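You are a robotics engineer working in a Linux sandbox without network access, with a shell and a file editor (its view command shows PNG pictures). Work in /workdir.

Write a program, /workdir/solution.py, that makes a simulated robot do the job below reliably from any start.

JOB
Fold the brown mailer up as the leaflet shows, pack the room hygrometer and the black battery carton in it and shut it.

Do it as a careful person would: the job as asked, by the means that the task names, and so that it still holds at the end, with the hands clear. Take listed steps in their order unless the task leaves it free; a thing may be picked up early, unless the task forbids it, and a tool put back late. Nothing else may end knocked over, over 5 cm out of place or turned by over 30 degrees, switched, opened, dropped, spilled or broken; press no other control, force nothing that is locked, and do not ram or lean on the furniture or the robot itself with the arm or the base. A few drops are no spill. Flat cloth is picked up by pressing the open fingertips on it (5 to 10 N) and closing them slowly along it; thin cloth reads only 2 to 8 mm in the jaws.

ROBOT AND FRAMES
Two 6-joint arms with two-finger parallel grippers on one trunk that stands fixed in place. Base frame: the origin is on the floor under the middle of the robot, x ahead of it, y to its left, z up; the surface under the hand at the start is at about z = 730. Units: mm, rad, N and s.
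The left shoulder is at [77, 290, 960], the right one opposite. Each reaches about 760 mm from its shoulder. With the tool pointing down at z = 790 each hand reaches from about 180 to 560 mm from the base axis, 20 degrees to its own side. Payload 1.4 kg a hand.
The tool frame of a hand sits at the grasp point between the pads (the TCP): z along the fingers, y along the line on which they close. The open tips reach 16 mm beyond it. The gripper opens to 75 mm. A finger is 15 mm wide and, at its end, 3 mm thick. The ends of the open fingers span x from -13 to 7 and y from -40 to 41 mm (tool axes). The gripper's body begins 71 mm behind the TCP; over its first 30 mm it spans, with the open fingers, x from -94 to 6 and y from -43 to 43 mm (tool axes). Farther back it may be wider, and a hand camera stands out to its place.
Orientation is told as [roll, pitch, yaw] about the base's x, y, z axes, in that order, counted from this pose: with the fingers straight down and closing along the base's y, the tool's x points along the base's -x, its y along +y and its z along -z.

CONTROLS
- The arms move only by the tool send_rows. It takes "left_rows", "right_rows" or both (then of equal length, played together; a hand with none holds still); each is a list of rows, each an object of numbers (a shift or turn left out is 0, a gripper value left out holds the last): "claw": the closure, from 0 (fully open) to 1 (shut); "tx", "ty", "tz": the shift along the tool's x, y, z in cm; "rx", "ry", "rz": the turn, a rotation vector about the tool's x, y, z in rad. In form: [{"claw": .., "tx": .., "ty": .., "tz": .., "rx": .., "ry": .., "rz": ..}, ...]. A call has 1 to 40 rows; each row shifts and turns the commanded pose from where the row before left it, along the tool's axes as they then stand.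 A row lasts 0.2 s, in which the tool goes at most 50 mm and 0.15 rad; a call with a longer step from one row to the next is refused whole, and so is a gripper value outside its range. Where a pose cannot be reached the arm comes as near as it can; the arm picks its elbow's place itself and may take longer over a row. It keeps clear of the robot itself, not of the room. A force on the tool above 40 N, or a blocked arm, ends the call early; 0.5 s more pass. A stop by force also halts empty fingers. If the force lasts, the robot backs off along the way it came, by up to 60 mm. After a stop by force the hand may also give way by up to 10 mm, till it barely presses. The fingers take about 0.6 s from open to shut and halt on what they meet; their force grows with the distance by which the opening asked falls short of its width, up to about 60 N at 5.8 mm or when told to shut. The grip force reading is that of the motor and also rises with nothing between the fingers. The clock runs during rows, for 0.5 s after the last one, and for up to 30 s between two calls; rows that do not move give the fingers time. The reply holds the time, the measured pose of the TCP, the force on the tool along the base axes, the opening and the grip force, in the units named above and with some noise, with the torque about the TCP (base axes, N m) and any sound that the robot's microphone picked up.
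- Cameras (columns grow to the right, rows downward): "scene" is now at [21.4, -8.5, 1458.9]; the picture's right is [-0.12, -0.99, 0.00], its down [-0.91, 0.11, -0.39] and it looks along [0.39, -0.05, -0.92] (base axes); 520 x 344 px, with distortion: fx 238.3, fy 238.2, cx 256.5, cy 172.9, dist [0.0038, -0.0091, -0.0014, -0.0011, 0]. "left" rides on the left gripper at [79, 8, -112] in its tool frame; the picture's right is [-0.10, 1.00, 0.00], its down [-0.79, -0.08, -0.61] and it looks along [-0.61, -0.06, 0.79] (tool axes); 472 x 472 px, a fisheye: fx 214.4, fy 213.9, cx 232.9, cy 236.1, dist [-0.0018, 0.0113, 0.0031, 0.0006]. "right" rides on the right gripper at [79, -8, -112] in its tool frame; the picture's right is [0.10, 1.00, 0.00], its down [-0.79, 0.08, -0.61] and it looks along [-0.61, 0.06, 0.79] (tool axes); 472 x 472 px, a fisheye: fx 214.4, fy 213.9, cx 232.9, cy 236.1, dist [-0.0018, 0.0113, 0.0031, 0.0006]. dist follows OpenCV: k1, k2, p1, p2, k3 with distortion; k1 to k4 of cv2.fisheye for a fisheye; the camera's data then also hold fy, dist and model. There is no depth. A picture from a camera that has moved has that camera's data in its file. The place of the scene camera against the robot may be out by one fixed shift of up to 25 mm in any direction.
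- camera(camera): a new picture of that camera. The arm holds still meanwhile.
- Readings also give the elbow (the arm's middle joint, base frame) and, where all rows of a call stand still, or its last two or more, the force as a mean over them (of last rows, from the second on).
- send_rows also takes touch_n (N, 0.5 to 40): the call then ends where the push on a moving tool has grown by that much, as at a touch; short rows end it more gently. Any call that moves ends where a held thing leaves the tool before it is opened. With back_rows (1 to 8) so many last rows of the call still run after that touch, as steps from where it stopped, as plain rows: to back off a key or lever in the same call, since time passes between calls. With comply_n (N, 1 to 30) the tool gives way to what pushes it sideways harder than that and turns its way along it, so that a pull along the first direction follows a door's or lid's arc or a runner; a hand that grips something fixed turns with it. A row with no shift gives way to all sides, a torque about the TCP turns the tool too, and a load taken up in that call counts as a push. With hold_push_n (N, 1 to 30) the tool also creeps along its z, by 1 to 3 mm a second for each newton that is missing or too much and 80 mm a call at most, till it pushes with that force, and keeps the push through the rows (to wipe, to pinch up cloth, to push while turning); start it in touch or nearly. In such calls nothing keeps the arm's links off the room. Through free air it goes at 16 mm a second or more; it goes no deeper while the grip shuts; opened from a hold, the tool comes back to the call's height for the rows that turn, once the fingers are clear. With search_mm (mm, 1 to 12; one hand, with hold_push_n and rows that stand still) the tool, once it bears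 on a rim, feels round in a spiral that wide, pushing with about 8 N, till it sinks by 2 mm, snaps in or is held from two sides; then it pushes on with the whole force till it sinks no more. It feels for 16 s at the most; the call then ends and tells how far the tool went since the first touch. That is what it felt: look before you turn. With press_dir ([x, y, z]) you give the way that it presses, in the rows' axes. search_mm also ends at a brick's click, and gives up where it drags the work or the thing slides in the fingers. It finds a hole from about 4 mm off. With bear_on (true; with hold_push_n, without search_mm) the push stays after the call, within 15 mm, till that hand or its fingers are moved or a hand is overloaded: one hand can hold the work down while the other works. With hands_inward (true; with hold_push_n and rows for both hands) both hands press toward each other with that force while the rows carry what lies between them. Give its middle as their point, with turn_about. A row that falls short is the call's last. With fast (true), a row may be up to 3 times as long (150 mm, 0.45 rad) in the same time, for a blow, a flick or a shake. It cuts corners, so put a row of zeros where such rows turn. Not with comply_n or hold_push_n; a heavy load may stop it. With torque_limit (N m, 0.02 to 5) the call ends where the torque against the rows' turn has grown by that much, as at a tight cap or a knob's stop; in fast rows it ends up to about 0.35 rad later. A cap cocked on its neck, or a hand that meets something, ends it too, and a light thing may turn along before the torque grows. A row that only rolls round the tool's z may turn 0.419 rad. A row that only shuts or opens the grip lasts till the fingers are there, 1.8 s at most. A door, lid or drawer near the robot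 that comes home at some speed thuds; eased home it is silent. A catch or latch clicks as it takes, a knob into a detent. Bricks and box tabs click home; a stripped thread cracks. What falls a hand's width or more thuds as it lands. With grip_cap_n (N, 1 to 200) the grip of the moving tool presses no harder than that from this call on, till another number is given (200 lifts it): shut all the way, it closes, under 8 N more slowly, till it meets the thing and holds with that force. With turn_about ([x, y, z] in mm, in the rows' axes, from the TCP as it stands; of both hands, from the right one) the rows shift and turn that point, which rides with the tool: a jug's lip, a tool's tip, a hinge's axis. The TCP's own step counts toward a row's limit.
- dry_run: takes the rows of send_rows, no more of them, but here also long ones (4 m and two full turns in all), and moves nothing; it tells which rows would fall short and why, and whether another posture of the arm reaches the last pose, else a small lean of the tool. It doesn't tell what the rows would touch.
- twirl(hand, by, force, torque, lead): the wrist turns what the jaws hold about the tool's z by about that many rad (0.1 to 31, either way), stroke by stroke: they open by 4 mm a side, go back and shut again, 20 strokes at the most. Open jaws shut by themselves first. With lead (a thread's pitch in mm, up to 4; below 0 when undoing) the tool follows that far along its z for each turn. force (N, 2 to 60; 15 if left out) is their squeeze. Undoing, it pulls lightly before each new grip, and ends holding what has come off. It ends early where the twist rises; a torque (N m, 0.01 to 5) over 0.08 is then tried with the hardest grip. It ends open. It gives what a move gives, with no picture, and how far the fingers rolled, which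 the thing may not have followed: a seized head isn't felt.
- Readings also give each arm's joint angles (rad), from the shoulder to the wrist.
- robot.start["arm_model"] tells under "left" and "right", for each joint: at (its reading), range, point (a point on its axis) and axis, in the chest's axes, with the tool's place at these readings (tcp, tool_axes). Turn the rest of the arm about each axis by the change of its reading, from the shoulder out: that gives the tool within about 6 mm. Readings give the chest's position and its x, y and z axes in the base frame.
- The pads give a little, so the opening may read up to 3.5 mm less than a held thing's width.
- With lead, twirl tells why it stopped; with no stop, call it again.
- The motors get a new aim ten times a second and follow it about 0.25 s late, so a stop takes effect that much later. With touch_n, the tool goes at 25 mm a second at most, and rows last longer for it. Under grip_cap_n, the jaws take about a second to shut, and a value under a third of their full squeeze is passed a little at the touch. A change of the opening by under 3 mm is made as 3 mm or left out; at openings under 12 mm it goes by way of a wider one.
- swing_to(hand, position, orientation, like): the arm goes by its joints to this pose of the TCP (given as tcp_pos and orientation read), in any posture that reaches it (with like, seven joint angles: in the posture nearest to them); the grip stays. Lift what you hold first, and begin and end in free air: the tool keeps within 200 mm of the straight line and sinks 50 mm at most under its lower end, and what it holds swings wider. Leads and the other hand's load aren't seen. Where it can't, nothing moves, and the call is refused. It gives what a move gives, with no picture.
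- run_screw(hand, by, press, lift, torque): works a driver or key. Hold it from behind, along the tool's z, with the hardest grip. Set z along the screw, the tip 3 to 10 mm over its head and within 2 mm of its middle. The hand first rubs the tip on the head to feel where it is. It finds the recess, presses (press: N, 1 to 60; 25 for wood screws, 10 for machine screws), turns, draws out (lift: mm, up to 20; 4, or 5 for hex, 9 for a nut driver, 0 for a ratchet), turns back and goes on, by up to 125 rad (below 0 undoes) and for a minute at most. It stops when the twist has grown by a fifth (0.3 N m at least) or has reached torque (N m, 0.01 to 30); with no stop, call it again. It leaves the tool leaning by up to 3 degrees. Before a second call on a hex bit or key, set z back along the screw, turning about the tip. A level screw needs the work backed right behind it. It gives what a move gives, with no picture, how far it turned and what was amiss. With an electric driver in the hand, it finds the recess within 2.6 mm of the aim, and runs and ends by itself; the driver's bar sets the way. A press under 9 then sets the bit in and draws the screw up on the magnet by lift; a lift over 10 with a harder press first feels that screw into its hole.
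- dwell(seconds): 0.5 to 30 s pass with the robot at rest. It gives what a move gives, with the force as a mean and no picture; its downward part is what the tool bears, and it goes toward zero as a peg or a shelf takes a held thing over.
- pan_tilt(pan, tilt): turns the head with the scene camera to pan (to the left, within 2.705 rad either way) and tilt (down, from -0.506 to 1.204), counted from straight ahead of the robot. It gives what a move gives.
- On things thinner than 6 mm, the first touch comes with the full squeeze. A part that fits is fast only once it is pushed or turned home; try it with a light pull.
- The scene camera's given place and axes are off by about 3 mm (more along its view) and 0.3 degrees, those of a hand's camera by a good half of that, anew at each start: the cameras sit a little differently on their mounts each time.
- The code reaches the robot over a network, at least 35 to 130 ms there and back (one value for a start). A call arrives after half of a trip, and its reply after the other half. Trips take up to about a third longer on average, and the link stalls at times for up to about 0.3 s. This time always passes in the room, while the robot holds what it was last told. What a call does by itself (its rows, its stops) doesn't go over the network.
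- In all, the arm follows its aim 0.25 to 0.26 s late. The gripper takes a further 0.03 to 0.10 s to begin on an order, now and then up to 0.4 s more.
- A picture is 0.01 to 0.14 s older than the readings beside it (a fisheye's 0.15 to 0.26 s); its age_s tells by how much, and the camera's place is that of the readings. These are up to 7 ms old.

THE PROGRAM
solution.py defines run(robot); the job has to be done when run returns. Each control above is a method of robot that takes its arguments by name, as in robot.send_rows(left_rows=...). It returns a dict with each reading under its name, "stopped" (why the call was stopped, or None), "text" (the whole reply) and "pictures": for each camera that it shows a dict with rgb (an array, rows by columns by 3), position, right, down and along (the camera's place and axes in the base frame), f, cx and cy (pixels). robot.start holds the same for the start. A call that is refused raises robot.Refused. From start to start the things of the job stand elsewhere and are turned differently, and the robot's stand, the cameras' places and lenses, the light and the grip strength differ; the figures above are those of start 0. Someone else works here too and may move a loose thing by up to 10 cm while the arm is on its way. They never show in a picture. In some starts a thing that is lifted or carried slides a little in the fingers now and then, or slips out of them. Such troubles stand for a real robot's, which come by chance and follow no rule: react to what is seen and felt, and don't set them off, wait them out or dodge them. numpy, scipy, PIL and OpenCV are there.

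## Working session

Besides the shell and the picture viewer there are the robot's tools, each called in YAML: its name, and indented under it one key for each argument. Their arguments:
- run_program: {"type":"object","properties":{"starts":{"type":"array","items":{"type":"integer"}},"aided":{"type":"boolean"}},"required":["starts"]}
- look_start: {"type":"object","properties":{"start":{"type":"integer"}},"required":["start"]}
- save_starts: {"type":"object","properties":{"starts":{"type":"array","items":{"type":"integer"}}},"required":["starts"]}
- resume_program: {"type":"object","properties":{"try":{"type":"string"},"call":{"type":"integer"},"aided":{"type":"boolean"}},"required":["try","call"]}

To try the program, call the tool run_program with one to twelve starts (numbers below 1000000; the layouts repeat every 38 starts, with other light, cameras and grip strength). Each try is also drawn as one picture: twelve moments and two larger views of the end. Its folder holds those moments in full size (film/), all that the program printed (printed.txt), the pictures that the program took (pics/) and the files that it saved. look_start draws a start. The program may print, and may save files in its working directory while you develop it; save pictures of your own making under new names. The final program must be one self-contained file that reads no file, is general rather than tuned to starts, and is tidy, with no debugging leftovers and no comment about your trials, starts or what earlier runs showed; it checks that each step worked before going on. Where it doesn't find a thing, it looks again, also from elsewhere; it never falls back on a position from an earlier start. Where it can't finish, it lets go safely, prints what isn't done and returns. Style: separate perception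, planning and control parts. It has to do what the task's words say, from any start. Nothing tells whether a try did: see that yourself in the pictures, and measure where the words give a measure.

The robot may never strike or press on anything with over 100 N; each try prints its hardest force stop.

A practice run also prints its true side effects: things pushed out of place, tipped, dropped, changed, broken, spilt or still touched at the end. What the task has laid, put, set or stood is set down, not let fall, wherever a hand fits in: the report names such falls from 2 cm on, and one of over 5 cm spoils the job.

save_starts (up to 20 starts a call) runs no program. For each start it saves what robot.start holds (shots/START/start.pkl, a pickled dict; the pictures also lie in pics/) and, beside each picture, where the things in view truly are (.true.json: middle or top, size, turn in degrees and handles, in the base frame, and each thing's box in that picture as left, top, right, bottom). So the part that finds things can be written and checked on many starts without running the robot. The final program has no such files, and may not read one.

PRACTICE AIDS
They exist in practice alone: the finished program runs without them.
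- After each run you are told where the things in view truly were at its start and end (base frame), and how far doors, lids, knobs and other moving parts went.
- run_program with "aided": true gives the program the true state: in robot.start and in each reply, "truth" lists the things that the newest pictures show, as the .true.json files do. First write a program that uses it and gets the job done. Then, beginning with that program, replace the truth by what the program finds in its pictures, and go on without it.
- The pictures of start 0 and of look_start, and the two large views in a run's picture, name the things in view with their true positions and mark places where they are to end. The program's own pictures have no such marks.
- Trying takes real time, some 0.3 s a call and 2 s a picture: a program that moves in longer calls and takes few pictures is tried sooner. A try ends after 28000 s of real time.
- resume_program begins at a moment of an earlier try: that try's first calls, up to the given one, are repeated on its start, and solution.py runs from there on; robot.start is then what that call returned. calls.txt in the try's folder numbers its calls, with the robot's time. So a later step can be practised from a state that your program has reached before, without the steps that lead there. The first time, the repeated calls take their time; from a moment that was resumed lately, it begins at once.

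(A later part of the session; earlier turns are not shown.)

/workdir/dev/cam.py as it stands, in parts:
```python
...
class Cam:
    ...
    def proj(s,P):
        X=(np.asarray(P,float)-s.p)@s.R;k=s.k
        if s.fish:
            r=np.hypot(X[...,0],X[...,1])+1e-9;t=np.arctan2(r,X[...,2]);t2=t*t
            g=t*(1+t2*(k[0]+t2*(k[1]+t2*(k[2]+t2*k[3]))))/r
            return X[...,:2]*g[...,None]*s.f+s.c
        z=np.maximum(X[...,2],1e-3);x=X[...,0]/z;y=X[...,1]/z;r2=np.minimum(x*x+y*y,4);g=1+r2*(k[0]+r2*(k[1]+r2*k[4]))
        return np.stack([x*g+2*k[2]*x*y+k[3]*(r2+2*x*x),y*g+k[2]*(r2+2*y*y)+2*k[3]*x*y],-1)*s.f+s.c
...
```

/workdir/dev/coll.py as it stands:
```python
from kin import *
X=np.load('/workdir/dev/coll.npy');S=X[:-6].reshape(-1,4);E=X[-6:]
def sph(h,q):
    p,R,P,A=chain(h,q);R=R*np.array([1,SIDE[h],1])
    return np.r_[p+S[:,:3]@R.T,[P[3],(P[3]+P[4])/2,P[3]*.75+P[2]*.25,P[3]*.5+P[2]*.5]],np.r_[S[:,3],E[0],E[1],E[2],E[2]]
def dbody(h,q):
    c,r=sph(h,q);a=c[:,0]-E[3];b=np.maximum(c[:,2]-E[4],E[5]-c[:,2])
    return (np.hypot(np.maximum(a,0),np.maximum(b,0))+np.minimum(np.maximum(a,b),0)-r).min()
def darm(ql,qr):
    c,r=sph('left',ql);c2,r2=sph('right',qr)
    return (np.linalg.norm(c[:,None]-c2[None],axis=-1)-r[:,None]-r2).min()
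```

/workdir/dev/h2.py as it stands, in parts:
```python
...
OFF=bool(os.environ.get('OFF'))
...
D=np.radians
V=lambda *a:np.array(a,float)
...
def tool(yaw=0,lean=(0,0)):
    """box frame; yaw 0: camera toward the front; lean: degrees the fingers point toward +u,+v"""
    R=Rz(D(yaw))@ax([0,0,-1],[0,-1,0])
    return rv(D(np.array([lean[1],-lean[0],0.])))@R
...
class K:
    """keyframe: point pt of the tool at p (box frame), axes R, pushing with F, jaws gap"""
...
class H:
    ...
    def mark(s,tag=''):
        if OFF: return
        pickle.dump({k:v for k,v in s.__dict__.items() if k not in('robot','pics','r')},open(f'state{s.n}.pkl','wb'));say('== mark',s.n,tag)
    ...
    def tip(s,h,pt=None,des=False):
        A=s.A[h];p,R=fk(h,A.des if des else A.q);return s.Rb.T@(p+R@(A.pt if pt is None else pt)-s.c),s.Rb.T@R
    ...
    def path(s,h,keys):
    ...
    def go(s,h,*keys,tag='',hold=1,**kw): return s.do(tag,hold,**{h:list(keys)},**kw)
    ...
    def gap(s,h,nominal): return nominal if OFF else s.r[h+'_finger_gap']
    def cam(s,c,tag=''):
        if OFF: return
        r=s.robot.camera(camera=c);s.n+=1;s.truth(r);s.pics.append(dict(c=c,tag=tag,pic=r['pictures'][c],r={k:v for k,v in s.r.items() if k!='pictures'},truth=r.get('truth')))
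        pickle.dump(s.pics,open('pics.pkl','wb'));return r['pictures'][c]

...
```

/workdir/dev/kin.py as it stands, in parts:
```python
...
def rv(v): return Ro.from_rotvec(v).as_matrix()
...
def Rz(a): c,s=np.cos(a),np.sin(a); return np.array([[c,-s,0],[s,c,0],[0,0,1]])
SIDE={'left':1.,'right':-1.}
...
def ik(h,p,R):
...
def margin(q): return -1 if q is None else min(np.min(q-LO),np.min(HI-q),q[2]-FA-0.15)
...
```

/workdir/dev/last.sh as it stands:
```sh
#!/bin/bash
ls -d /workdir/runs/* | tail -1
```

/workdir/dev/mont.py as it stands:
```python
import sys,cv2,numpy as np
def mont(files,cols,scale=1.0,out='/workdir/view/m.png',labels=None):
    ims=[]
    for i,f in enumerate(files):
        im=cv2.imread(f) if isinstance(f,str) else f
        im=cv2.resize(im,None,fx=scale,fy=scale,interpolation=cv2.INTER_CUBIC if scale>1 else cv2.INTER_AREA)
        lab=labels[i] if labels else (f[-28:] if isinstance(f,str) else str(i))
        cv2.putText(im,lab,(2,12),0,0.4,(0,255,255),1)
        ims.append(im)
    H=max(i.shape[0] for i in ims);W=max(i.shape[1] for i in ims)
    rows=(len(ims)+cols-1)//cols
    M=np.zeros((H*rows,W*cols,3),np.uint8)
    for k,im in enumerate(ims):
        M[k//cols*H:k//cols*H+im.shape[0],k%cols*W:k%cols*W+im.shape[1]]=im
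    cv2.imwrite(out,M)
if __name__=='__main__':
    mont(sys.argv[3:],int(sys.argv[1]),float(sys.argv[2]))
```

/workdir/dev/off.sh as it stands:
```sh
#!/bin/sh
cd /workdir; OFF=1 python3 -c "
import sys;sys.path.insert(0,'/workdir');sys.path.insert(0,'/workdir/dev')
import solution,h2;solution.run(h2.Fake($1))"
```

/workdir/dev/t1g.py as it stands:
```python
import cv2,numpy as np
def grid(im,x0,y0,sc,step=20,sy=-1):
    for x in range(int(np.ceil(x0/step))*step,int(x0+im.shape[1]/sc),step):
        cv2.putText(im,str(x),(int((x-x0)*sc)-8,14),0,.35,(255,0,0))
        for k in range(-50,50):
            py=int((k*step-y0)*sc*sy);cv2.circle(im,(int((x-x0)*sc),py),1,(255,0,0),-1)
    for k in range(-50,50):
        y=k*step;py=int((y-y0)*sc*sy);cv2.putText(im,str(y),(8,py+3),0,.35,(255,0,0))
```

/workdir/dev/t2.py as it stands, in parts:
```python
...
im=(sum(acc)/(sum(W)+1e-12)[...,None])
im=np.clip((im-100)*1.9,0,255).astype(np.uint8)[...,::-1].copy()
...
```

View /workdir/start0/pics/000_scene.png

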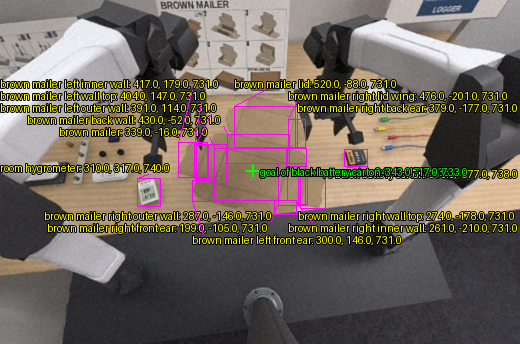

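```bash
cd /workdir/dev; cat > t5.py <<'E'
from h2 import *
up=V(0,0,1)
def ok(h,c,yaw,p,R,pt):
    Rb=Rz(D(yaw));R=Rb@R;q=ik(h,V(*c,730)+Rb@p-R@pt,R)
    return margin(q)>.06 and coll.dbody(h,q)>12
for yaw in (-90,-75,-60):
  for ty in (-90,90):
    for sl in (0,15):
      o=f'yaw{yaw} ty{ty} sl{sl}: '
      for cx in (310,340,370,400):
        for u0 in (-50,50):
          R0=tool(ty,(sl,0));out=V(0,-1,0);axis=np.cross(out,up);sg=-np.sign(R0[:,1]@out)
          good=[a for a in range(-10,90,5) if ok('left',(cx,0),yaw,V(u0,-57,3),rv(axis*D(a))@R0,V(7,39*sg,16))]
          o+=f'{cx}/{u0}:{good[0] if good else "-"}..{good[-1] if good else "-"} '
      print(o)
E
python3 t5.py
```

```text
yaw-90 ty-90 sl0: 310/-50:10..45 310/50:10..35 340/-50:-10..40 340/50:-10..30 370/-50:-10..40 370/50:-10..25 400/-50:-10..35 400/50:-10..20 
yaw-90 ty-90 sl15: 310/-50:10..55 310/50:10..50 340/-50:-10..50 340/50:-10..45 370/-50:-10..45 370/50:-10..40 400/-50:-10..40 400/50:-10..35 
yaw-90 ty90 sl0: 310/-50:50..55 310/50:-..- 340/-50:45..50 340/50:-..- 370/-50:40..45 370/50:-..- 400/-50:40..40 400/50:-..- 
yaw-90 ty90 sl15: 310/-50:45..60 310/50:-..- 340/-50:40..55 340/50:-..- 370/-50:35..55 370/50:-..- 400/-50:30..50 400/50:-..- 
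yaw-75 ty-90 sl0: 310/-50:10..55 310/50:-5..40 340/-50:-10..50 340/50:-10..35 370/-50:-10..45 370/50:-10..25 400/-50:-10..40 400/50:-10..15 
yaw-75 ty-90 sl15: 310/-50:15..65 310/50:0..60 340/-50:-5..60 340/50:-10..55 370/-50:-10..55 370/50:-10..45 400/-50:-10..50 400/50:-10..40 
yaw-75 ty90 sl0: 310/-50:65..65 310/50:-..- 340/-50:-..- 340/50:-..- 370/-50:-..- 370/50:-..- 400/-50:-..- 400/50:-..- 
yaw-75 ty90 sl15: 310/-50:70..75 310/50:-..- 340/-50:65..70 340/50:-..- 370/-50:65..65 370/50:-..- 400/-50:-..- 400/50:-..- 
yaw-60 ty-90 sl0: 310/-50:10..65 310/50:-10..50 340/-50:-5..60 340/50:-10..40 370/-50:-10..55 370/50:-10..20 400/-50:-10..50 400/50:-10..-5 
yaw-60 ty-90 sl15: 310/-50:20..80 310/50:-5..75 340/-50:5..75 340/50:-10..70 370/-50:-10..70 370/50:-10..60 400/-50:-10..65 400/50:-10..50 
yaw-60 ty90 sl0: 310/-50:75..75 310/50:-..- 340/-50:-..- 340/50:-..- 370/-50:-..- 370/50:-..- 400/-50:-..- 400/50:-..- 
yaw-60 ty90 sl15: 310/-50:80..85 310/50:-..- 340/-50:80..80 340/50:-..- 370/-50:-..- 370/50:-..- 400/-50:-..- 400/50:-..- 
```

```bash
cd /workdir; cat >> dev/steps.py <<'E'

def frontwall(s,h='left',u=-55,sl=15,top=48):
    out=V(0,-1,0);axis=np.cross(out,up);R0=tool(-90*SIDE[h],(sl*SIDE[h],0));sg=-np.sign(R0[:,1]@out);x=7
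    R=lambda a:rv(axis*D(a))@R0
    p=V(u,-57,3);pt=(x,39*sg,16);dn=18;lean=7
    s.go(h,K(p+up*25,R(lean),(0,0,0),75,pt,joint=True),tag='front')
    s.go(h,K(p+up*14,step=15),K(p+up*4,n=2),K(p,F=-up*dn,n=5))
    for k in range(14):
        if OFF: lean=1;break
        m=(s.Rb.T@s.r[h+'_wrist_torque'])@axis
        if m<-.012*dn: break
        lean-=1;s.go(h,K(R=R(lean)))
    for st in range(2):
        s.go(h,K(gap=0,n=4),grip_cap_n=10)
        g=s.gap(h,66);pt=(x,sg*(g/2+1.5),16);p1=s.tip(h,pt,True)[0]
        for a in (15,30,top): s.go(h,K(p1,R(a),pt=pt),tag=f'lift{a}',hold=0)
        s.go(h,K(F=-up*3,n=2),K(p,gap=75,pt=(x,39*sg,16),n=3),tag='open')
        s.go(h,K(R=R(lean+4)),tag='back')
        s.go(h,K(F=-up*dn))
        s.mark()
    return lean
E
cat > solution.py <<'E'
import sys; sys.path.insert(0,'/workdir/dev')
from steps import *
@guard
def run(robot):
    s=H(robot)
    s.go('right',K((260,0,150),tool(30),joint=True))
    frontwall(s)
    s.cam('scene')
E
sh dev/off.sh "(359,28),-87"
```

```text
 8 clear 176,220,38 260,-0,150
front 18 clear 54,146,15 -55,-57,28
 9 clear 28,157,81 -55,-57,3
 5 clear 28,179,81 -55,-57,3
lift15 2 clear 50,155,90 -55,-61,4
lift30 3 clear 75,141,75 -55,-61,4
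lift48 4 clear 115,142,37 -55,-61,4
open 6 clear 115,143,22 -55,-57,3
back 10 clear 51,129,37 -55,-57,3
 4 clear 23,170,77 -55,-57,3
 5 clear 23,182,77 -55,-57,3
lift15 2 clear 47,155,88 -55,-61,3
lift30 3 clear 74,141,75 -55,-61,3
lift48 4 clear 115,142,37 -55,-61,3
open 6 clear 115,143,22 -55,-57,3
back 10 clear 51,129,37 -55,-57,3
 4 clear 23,170,77 -55,-57,3
```

run_program:
  starts: [24]
  aided: true

```text
start 24: the program ran to its end; ended at 40 s after 18 calls; force stops 0; side effects: pk box is still touched; picture: runs/026_start24/film.png
truly, at the start (base frame, mm): brown mailer middle [359.0, 28.0, 731.0], turned -87.0 degrees; room hygrometer middle [452.0, 359.0, 740.0], turned 58.0 degrees; brown mailer inside top [363.0, 28.0, 733.0], turned -87.0 degrees; black battery carton middle [382.0, -278.0, 738.0], turned 76.0 degrees; brown mailer left wall top middle [348.0, 202.0, 731.0], turned to 0.0 degrees (shut 90.0, open 0.0); brown mailer left outer wall middle [351.0, 167.0, 731.0], turned to 0.0 degrees (shut 90.0, open 0.0); brown mailer left inner wall middle [346.0, 236.0, 731.0], turned to 0.0 degrees (shut 90.0, open 0.0); brown mailer left front ear middle [254.0, 156.0, 731.0], turned to -0.0 degrees (shut 90.0, open 0.0); brown mailer left back ear middle [447.0, 168.0, 731.0], turned to 0.0 degrees (shut 90.0, open 0.0); brown mailer right front ear middle [270.0, -113.0, 731.0], turned to -0.0 degrees (shut 90.0, open 0.0); brown mailer right wall top middle [369.0, -147.0, 731.0], turned to 0.0 degrees (shut 90.0, open 0.0); brown mailer right outer wall middle [367.0, -112.0, 731.0], turned to 0.0 degrees (shut 90.0, open 0.0); brown mailer right inner wall middle [371.0, -181.0, 731.0], turned to 0.0 degrees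 (shut 90.0, open 0.0); brown mailer right back ear middle [463.0, -101.0, 731.0], turned to 0.0 degrees (shut 90.0, open 0.0); brown mailer front wall middle [261.0, 22.0, 731.0], turned to 0.0 degrees (shut 90.0, open 0.0); brown mailer back wall middle [457.0, 34.0, 731.0], turned to -0.0 degrees (shut 90.0, open 0.0)
truly, at the end (base frame, mm): brown mailer middle [361.0, 27.0, 732.0], turned -87.0 degrees; room hygrometer middle [452.0, 359.0, 740.0], turned 58.0 degrees; brown mailer inside top [365.0, 28.0, 733.0], turned -87.0 degrees; black battery carton middle [382.0, -278.0, 738.0], turned 76.0 degrees; brown mailer front wall middle [263.0, 22.0, 732.0], turned to 0.0 degrees (shut 90.0, open 0.0); brown mailer left front ear middle [257.0, 157.0, 732.0], turned to 0.0 degrees (shut 90.0, open 0.0); brown mailer left outer wall middle [353.0, 167.0, 732.0], turned to 0.0 degrees (shut 90.0, open 0.0); brown mailer left wall top middle [351.0, 202.0, 732.0], turned to -0.0 degrees (shut 90.0, open 0.0); brown mailer right inner wall middle [373.0, -181.0, 732.0], turned to -0.0 degrees (shut 90.0, open 0.0); brown mailer right wall top middle [371.0, -147.0, 732.0], turned to -0.0 degrees (shut 90.0, open 0.0); brown mailer right front ear middle [272.0, -113.0, 732.0], turned to 0.0 degrees (shut 90.0, open 0.0); brown mailer left inner wall middle [350.0, 236.0, 732.0], turned to -0.0 degrees (shut 90.0, open 0.0); brown mailer back wall middle [459.0, 33.0, 732.0], turned to -0.0 degrees (shut 90.0, open 0.0); brown mailer right outer wall middle [369.0, -112.0, 732.0], turned to 0.0 degrees (shut 90.0, open 0.0); brown mailer left back ear middle [450.0, 167.0, 732.0], turned to 0.0 degrees (shut 90.0, open 0.0); brown mailer right back ear middle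 [465.0, -102.0, 732.0], turned to 0.0 degrees (shut 90.0, open 0.0)
truly, parts that move: brown mailer left wall top turns from 90 (shut) to 0 (open) degrees: 0 at the start, 0 to 0 on the way, -0 at the end; brown mailer left outer wall turns from 90 (shut) to 0 (open) degrees: 0 at the start, 0 to 0 on the way, 0 at the end; brown mailer left inner wall turns from 90 (shut) to 0 (open) degrees: 0 at the start, 0 to 0 on the way, -0 at the end; brown mailer left front ear turns from 90 (shut) to 0 (open) degrees: -0 at the start, -0 to -0 on the way, 0 at the end; brown mailer left back ear turns from 90 (shut) to 0 (open) degrees: 0 at the start, 0 to 0 on the way, 0 at the end; brown mailer right front ear turns from 90 (shut) to 0 (open) degrees: -0 at the start, -0 to -0 on the way, 0 at the end; brown mailer right wall top turns from 90 (shut) to 0 (open) degrees: 0 at the start, 0 to 0 on the way, -0 at the end; brown mailer right outer wall turns from 90 (shut) to 0 (open) degrees: 0 at the start, 0 to 0 on the way, 0 at the end
```

```bash
cd /workdir; cat $(sh dev/last.sh)/log.txt
```

```text
1  r 259,-1,148 e-1,-1,-2 r-0,-0,-0 F-1,1,2 W0.3,0.2,0.2 g75 box0,0,1,y-87,t0   
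2 front l -59,-60,25 e-4,-3,-3 r-1,1,0 F-0,1,2 W0.4,-0.0,1.7 g75 box0,0,1,y-87,t0   
3  l -68,-66,-5 e-13,-9,-8 r-2,2,0 F-1,-0,20 W0.3,-0.5,-13.9 g75 box0,0,2,y-87,t0   
4  l -65,-61,-6 e-10,-4,-9 r-0,2,0 F-1,4,16 W-0.1,-1.4,-12.9 g0 box1,-4,2,y-86,t0   
5 lift15 l -62,-95,3 e-7,-1,-5 r0,2,0 F-2,-2,17 W0.6,-0.1,-15.3 g0 box1,-4,2,y-86,t0   
6 lift30 l -59,-94,8 e-4,1,1 r-0,1,0 F-0,-1,21 W0.9,-0.3,-19.2 g0 box1,-4,2,y-86,t0   
7 lift48 l -54,-90,14 e1,4,7 r0,-1,1 F-0,1,21 W0.4,-2.5,-21.8 g0 box1,-4,2,y-86,t0   
8 open l -57,-72,16 e-2,-15,13 r-4,2,1 F-0,-2,2 W-0.2,2.1,-6.7 g74 box0,1,1,y-87,t0   
9 back l -61,-65,-0 e-6,-8,-3 r-2,1,-0 F2,2,-1 W0.0,0.5,-0.7 g74 box0,3,2,y-87,t0   
10  l -64,-64,-3 e-9,-7,-6 r-1,1,-0 F-1,-1,18 W-0.1,-0.6,-13.3 g74 box0,3,2,y-87,t0   
== mark 10 
11  l -62,-47,-6 e-7,10,-9 r3,2,-0 F-0,3,14 W0.2,-3.4,-10.7 g0 box1,-2,2,y-86,t0   
12 lift15 l -60,-82,1 e-5,12,-9 r3,2,-0 F-1,-1,15 W0.3,-1.7,-10.6 g0 box1,-2,2,y-86,t0   
13 lift30 l -56,-81,7 e-1,13,-3 r3,0,-0 F-1,-1,19 W0.9,-1.8,-17.7 g0 box1,-2,2,y-86,t0   
14 lift48 l -51,-76,14 e4,17,3 r3,-1,0 F-1,3,22 W1.1,-4.1,-21.9 g0 box1,-2,2,y-86,t0   
15 open l -55,-66,15 e-0,-9,12 r-2,1,1 F0,-2,3 W-0.2,0.8,-6.5 g74 box0,0,2,y-87,t0   
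16 back l -64,-69,-1 e-9,-12,-4 r-2,1,0 F0,2,1 W0.5,1.0,-1.3 g74 box1,2,2,y-87,t0   
17  l -64,-64,-3 e-9,-7,-6 r-1,2,0 F-1,0,21 W0.1,-0.5,-13.9 g74 box1,2,2,y-87,t0   
== mark 17 
```

```bash
cd /workdir; python3 - <<'E'
import sys;sys.path.insert(0,'dev')
import pickle,cv2,numpy as np
from mont import mont
ims=[];lab=[]
for s in range(38):
    d=pickle.load(open(f'shots/{s}/start.pkl','rb'))
    ims.append(d['pictures']['scene']['rgb'][40:270,130:400,::-1].copy());lab.append(str(s))
mont(ims,7,0.9,labels=lab)
E
```

```text
(no output)
```

View /workdir/view/m.png

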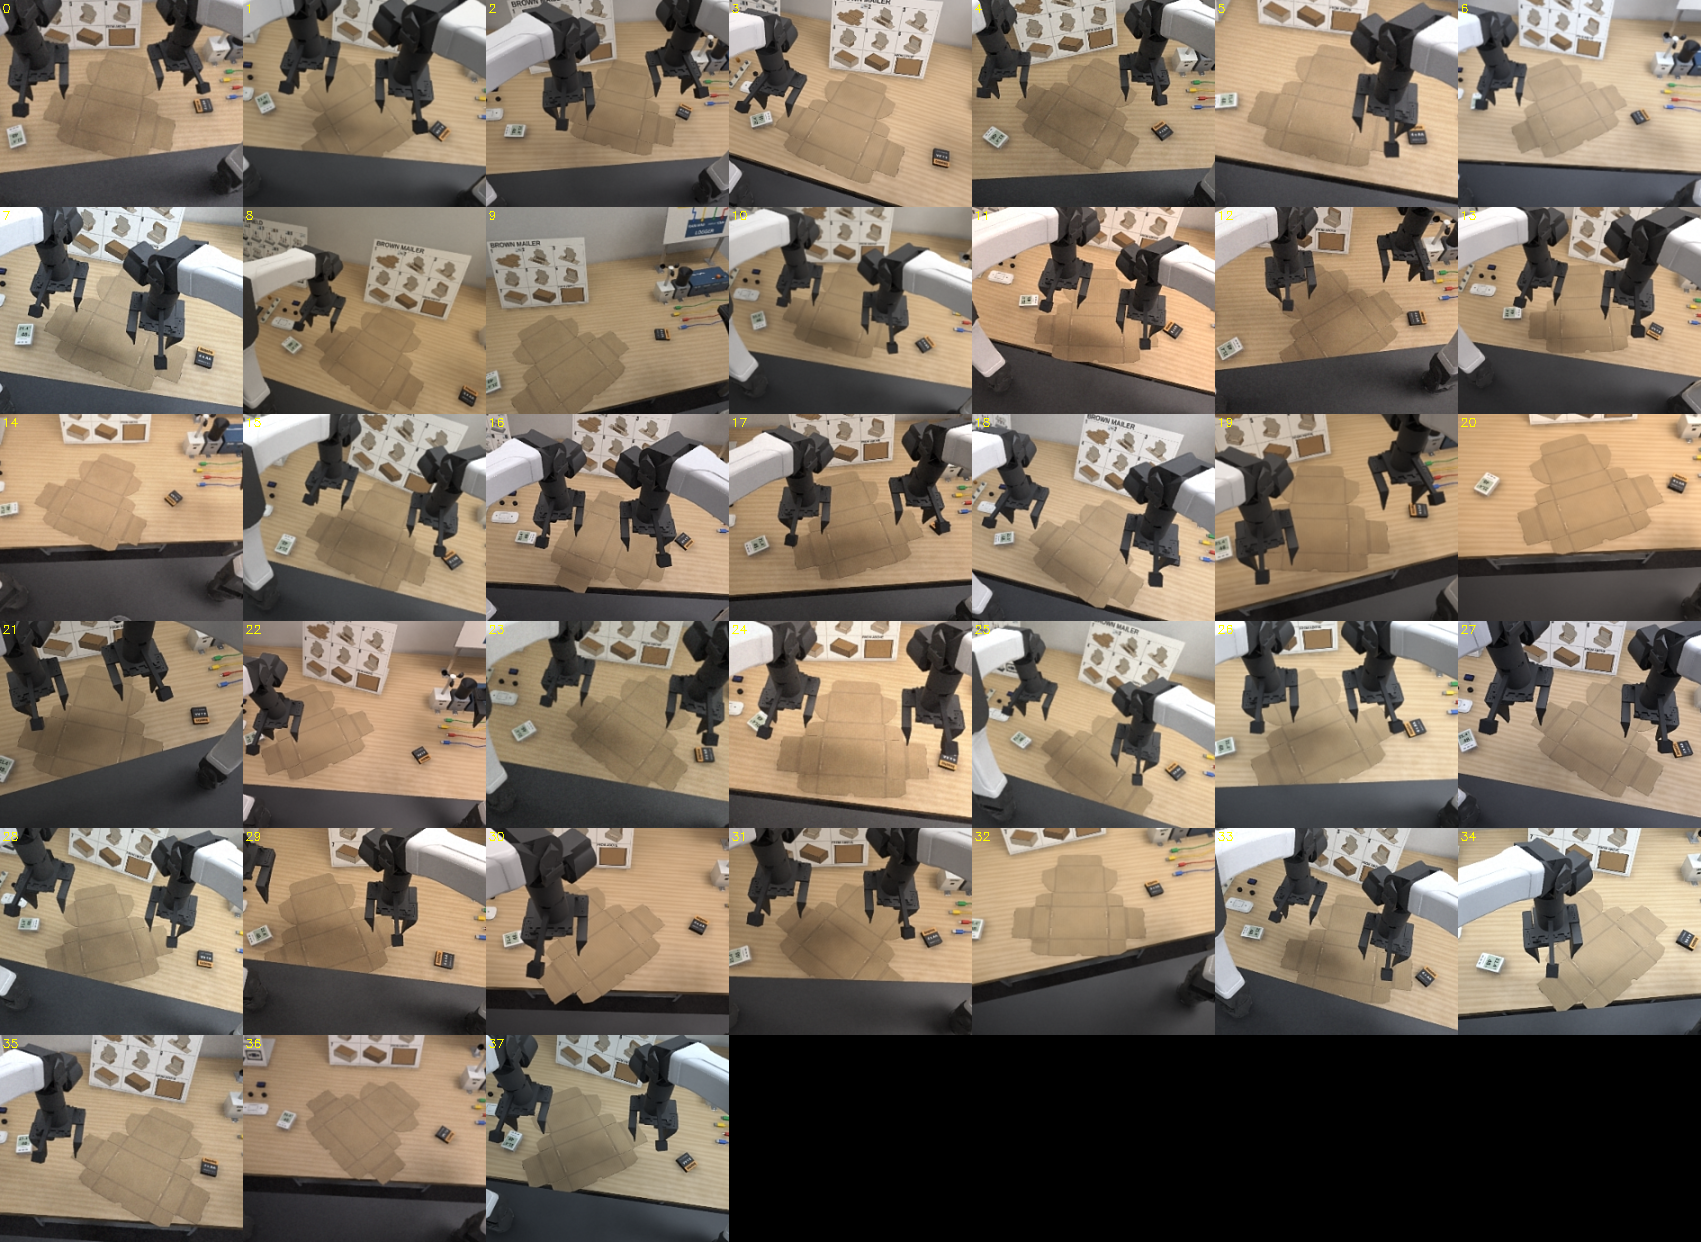

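```bash
cd /workdir; python3 - <<'E'
import sys;sys.path.insert(0,'dev')
import pickle,cv2,numpy as np
from mont import mont
L=pickle.load(open('/workdir/runs/006_start0/log.pkl','rb'))['pics']
mont([L[i]['pic']['rgb'][...,::-1].copy() for i in (0,2,4,6,9,11)],3,1.1,labels=[str((i,L[i]['c'],np.round(L[i]['r'][L[i]['c']+'_tcp_pos']))) for i in (0,2,4,6,9,11)])
print(L[0]['pic'].keys())
E
```

```text
dict_keys(['position', 'right', 'down', 'along', 'f', 'cx', 'cy', 'fy', 'dist', 'model', 'age_s', 'rgb'])
```

View /workdir/view/m.png

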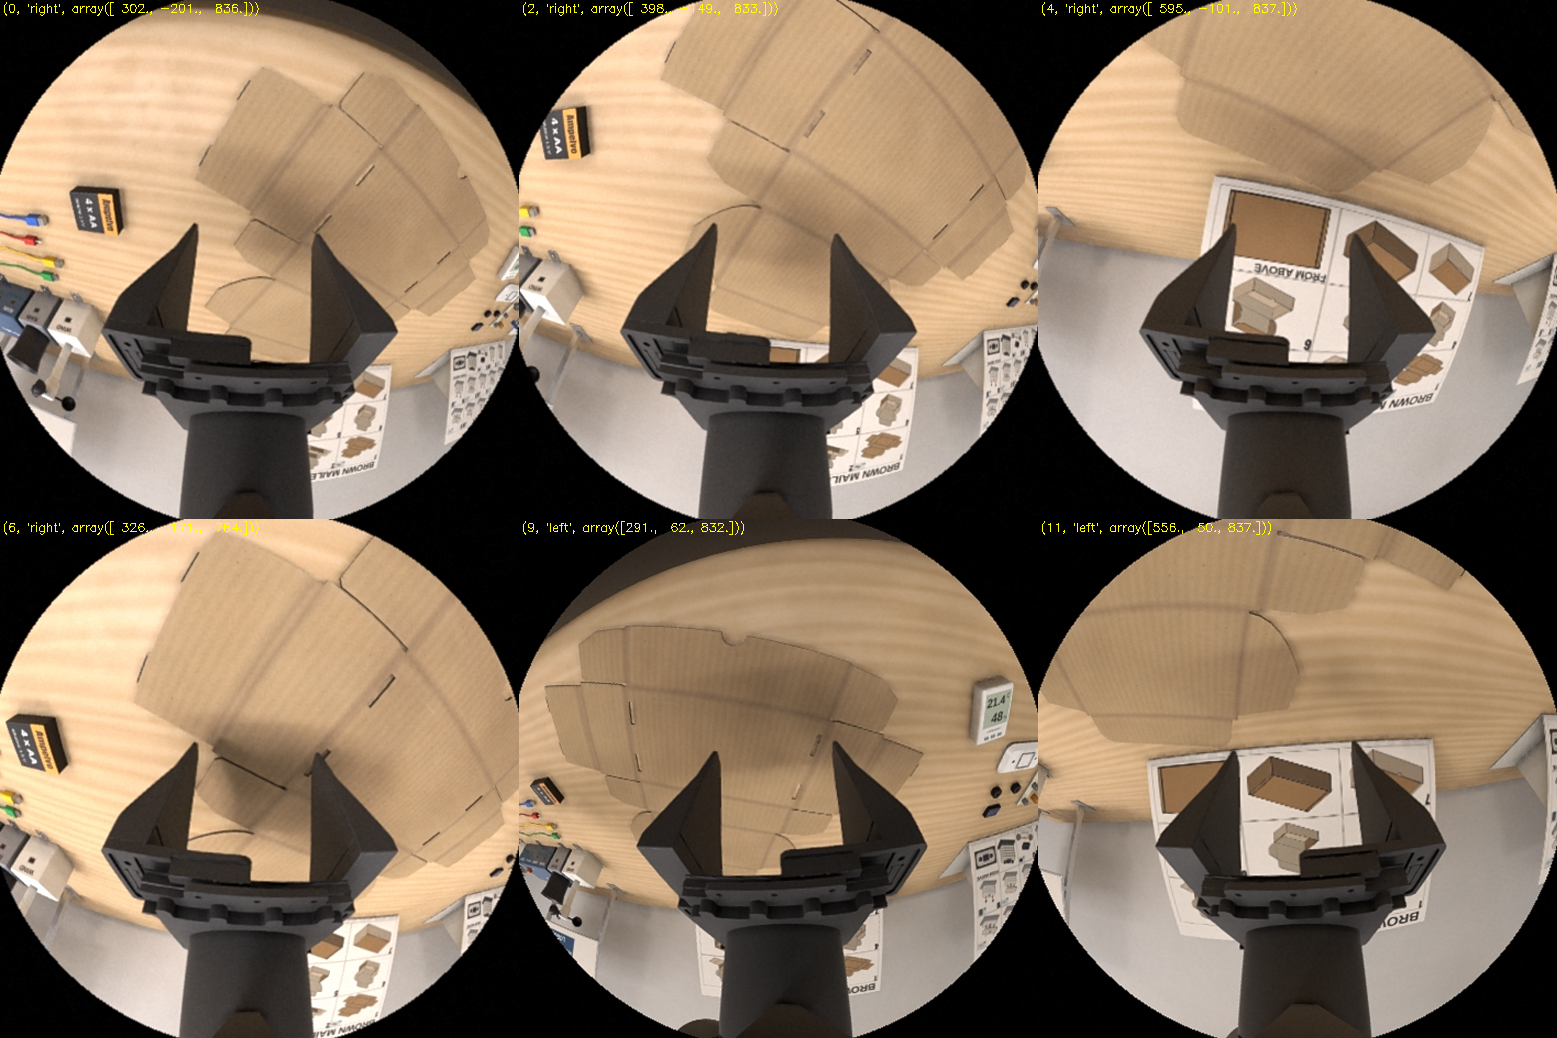

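```bash
cd /workdir/dev; sed -e "s/print(i,h,q,.*/print(i,h,np.round(q,2),'q',np.round(joints(L[i]['r'],h),2),'dR',np.degrees(logR(dR)),'tool',Rt.T@np.degrees(logR(dR)),'tip',C.p+dR@(pt+16*Rt[:,2]-p0)-pt-16*Rt[:,2]);continue/" -e '/^im=(sum/,$d' t2.py > t6.py; python3 t6.py
```

```text
0 right [  0.22 126.  ] q [0.33 0.26 2.13 0.74 1.57 0.33] dR [ 0.2  -1.68  3.92] tool [-0.24 -1.66 -3.93] tip [-2.46  0.86  0.07]
1 right [  0.21 122.  ] q [0.65 0.41 1.94 0.78 1.57 0.64] dR [ 0.74 -1.73  4.09] tool [-0.75 -1.69 -4.11] tip [-1.83  2.55 -0.13]
2 right [  0.33 144.  ] q [0.38 0.63 1.59 0.91 1.57 0.38] dR [ 0.52 -1.74  4.14] tool [-0.58 -1.7  -4.15] tip [-1.78  1.87 -0.21]
3 right [  0.25 104.  ] q [0.26 1.01 0.87 1.14 1.59 0.26] dR [-0.05 -1.76  4.19] tool [-0.43 -1.71 -4.19] tip [-3.56  2.    0.6 ]
4 right [ 0.05 38.  ] q [0.38 1.05 0.84 0.78 1.74 0.33] dR [-0.03 -1.35  4.13] tool [-1.91 -1.34 -3.66] tip [-3.43 -3.59  2.  ]
5 right [  0.34 163.  ] q [0.6  0.71 1.19 1.17 1.64 0.58] dR [-1.42 -1.11  4.01] tool [ 1.01 -1.15 -4.12] tip [-1.47  6.1   0.18]
6 right [ 0.35 84.  ] q [0.4  0.57 2.02 0.57 1.59 0.4 ] dR [-1.3  -0.64  4.5 ] tool [ 1.37 -0.75 -4.47] tip [-1.58 -2.72  8.77]
8 left [  0.18 128.  ] q [0.43 0.44 1.86 0.82 1.57 0.43] dR [ 0.19 -2.59 -3.14] tool [-0.15 -2.57  3.16] tip [2.42 3.35 3.94]
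9 left [  0.35 102.  ] q [0.71 0.48 1.84 0.82 1.57 0.7 ] dR [-1.69 -3.48 -2.79] tool [ 1.69 -3.47  2.81] tip [-1.65 -0.33 -0.8 ]
10 left [  0.36 124.  ] q [0.32 0.9  1.09 1.13 1.57 0.33] dR [ 1.81 -2.54 -2.92] tool [-1.75 -2.55  2.95] tip [-1.62 -0.93  9.61]
11 left [ 0.03 65.  ] q [0.48 1.12 0.69 0.98 1.74 0.44] dR [ 1.96 -2.16 -1.97] tool [-1.08 -2.13  2.59] tip [-5.39 -3.47  8.35]
12 left [  0.22 159.  ] q [0.59 0.71 1.2  1.16 1.64 0.59] dR [ 0.73 -2.96 -2.44] tool [-0.48 -3.    2.46] tip [-1.9  -4.07  3.27]
```

```bash
cd /workdir/dev; python3 t2.py >/dev/null; python3 -c "
import cv2;im=cv2.imread('/workdir/view/m.png');print(im.shape);cv2.imwrite('/workdir/view/m.png',im[:,700:])"
```

```text
(1440, 1560, 3)
```

View /workdir/view/m.png

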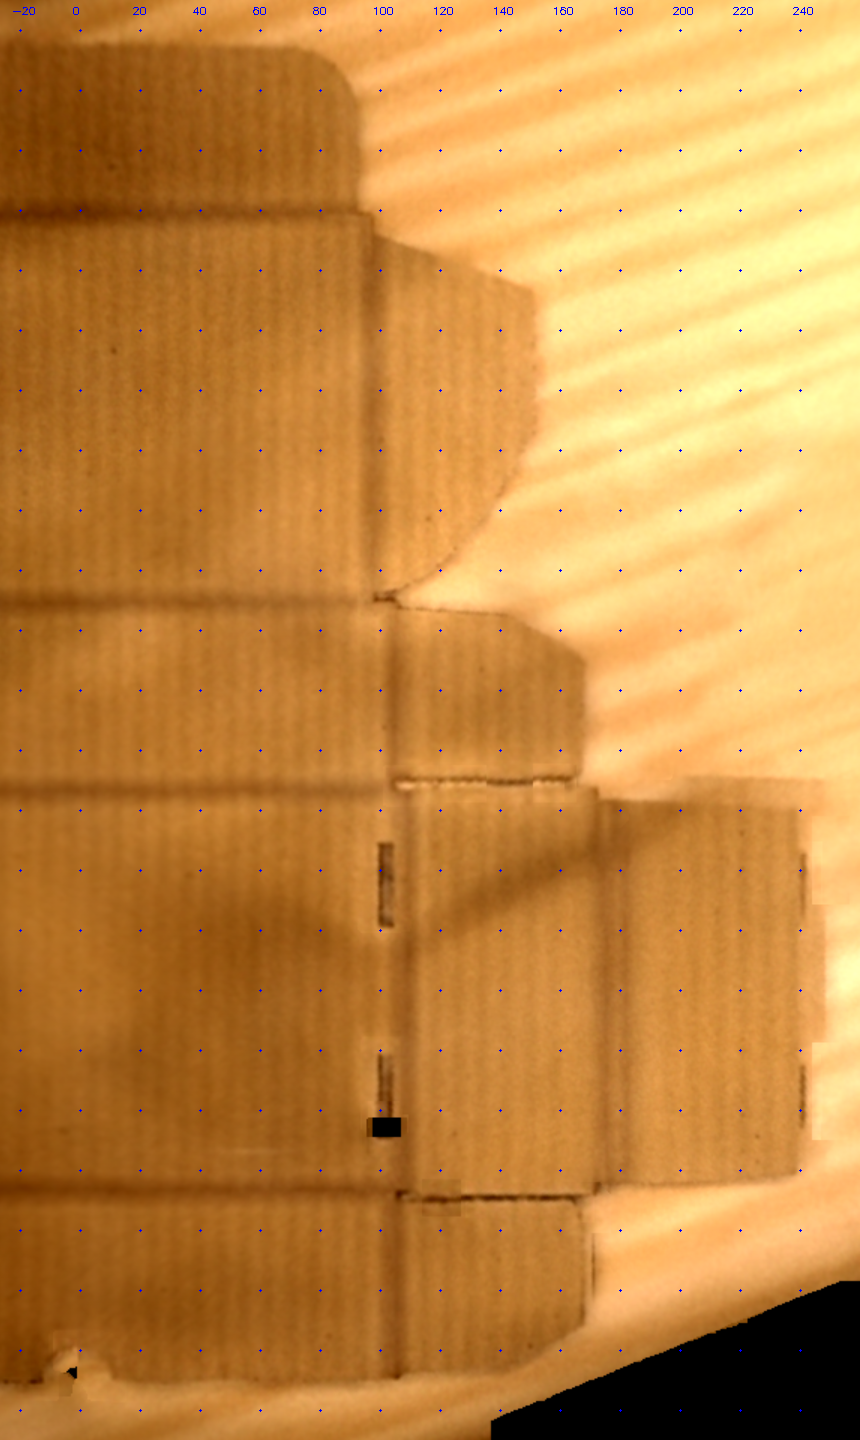

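```bash
cd /workdir/dev; cat > t7.py <<'E'
import pickle,json
from cam import *
from scipy.ndimage import map_coordinates as mc
np.set_printoptions(precision=3,suppress=True,linewidth=160)
rs=np.random.RandomState(0)
Dm=[];G=[];Cc=[];CR=[]
for s in range(38):
    d=pickle.load(open(f'/workdir/shots/{s}/start.pkl','rb'));t=json.load(open(f'/workdir/shots/{s}/pics/000_scene.true.json'))
    t=[x for x in (t if isinstance(t,list) else t['things']) if x['name']=='brown mailer'][0]
    Rb=Rz(np.radians(t['yaw']));c=np.array([*t['centre'][:2],732])
    for h in SIDE:
        C=Cam(d['pictures'][h]);g=np.log(cv2.GaussianBlur(C.rgb.astype(np.float32),(0,0),.8)+1);sg=-SIDE[h]
        def S(u,v):
            U,W=np.meshgrid(np.arange(*u,2.),np.arange(*v,2.));uv=C.proj(c+np.stack([U*sg,W,0*U],-1).reshape(-1,3)@Rb.T)
            return np.stack([mc(g[...,k],[uv[:,1],uv[:,0]],order=1) for k in range(3)],-1)
        a=S((195,222),(-40,40));b=S((200,250),(90,140))
        if min(a.min(),b.min())<3.9: continue
        Dm.append(b.mean(0)-a.mean(0));G.append(np.cov(b.T));Cc.append(np.cov(a.T))
        if s%4==0: print(s,h,np.exp(a.mean(0)).round(),np.exp(b.mean(0)).round(),Dm[-1],b.std(0))
Dm=np.array(Dm);m=np.median(Dm,0);G=np.median(G,0);print(len(Dm),m,Dm.std(0));print(G*1e3);print(np.median(Cc,0)*1e3)
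w=np.linalg.solve(G,m);print(w/np.abs(w).max(),(w@m)/np.sqrt(w@G@w),m/np.sqrt(np.diag(G)))
E
python3 t7.py
```

```text
0 left [161. 131.  98.] [201. 166. 126.] [0.225 0.237 0.258] [0.016 0.02  0.031]
0 right [196. 162. 123.] [226. 189. 150.] [0.141 0.156 0.202] [0.024 0.03  0.042]
4 right [135. 114.  87.] [159. 138. 109.] [0.166 0.193 0.23 ] [0.033 0.037 0.044]
8 left [147. 117.  82.] [197. 161. 115.] [0.293 0.322 0.332] [0.017 0.023 0.035]
8 right [144. 118.  85.] [183. 154. 112.] [0.239 0.266 0.275] [0.025 0.03  0.041]
12 left [132. 106.  78.] [174. 145. 108.] [0.276 0.311 0.327] [0.023 0.029 0.036]
12 right [163. 134. 100.] [194. 160. 124.] [0.174 0.181 0.208] [0.02  0.025 0.034]
20 left [185. 133.  92.] [230. 168. 119.] [0.216 0.228 0.256] [0.019 0.025 0.034]
24 left [209. 164. 121.] [237. 216. 165.] [0.128 0.276 0.315] [0.212 0.256 0.251]
24 right [193. 159. 126.] [226. 196. 158.] [0.155 0.206 0.225] [0.112 0.12  0.124]
28 left [123. 102.  79.] [166. 142. 112.] [0.296 0.329 0.356] [0.024 0.031 0.036]
28 right [182. 152. 115.] [221. 185. 144.] [0.195 0.201 0.222] [0.014 0.021 0.031]
36 left [56. 52. 51.] [118. 110. 111.] [0.742 0.761 0.778] [0.121 0.125 0.125]
36 right [154. 128. 101.] [193. 162. 131.] [0.222 0.235 0.261] [0.028 0.031 0.04 ]
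43 [0.227 0.245 0.275] [0.106 0.106 0.108]
[[0.537 0.635 0.774]
 [0.635 0.799 1.015]
 [0.774 1.015 1.335]]
[[0.668 0.688 0.674]
 [0.688 0.719 0.738]
 [0.674 0.738 0.85 ]]
[ 1.    -0.14  -0.225] 10.429020557596143 [9.807 8.654 7.538]
```

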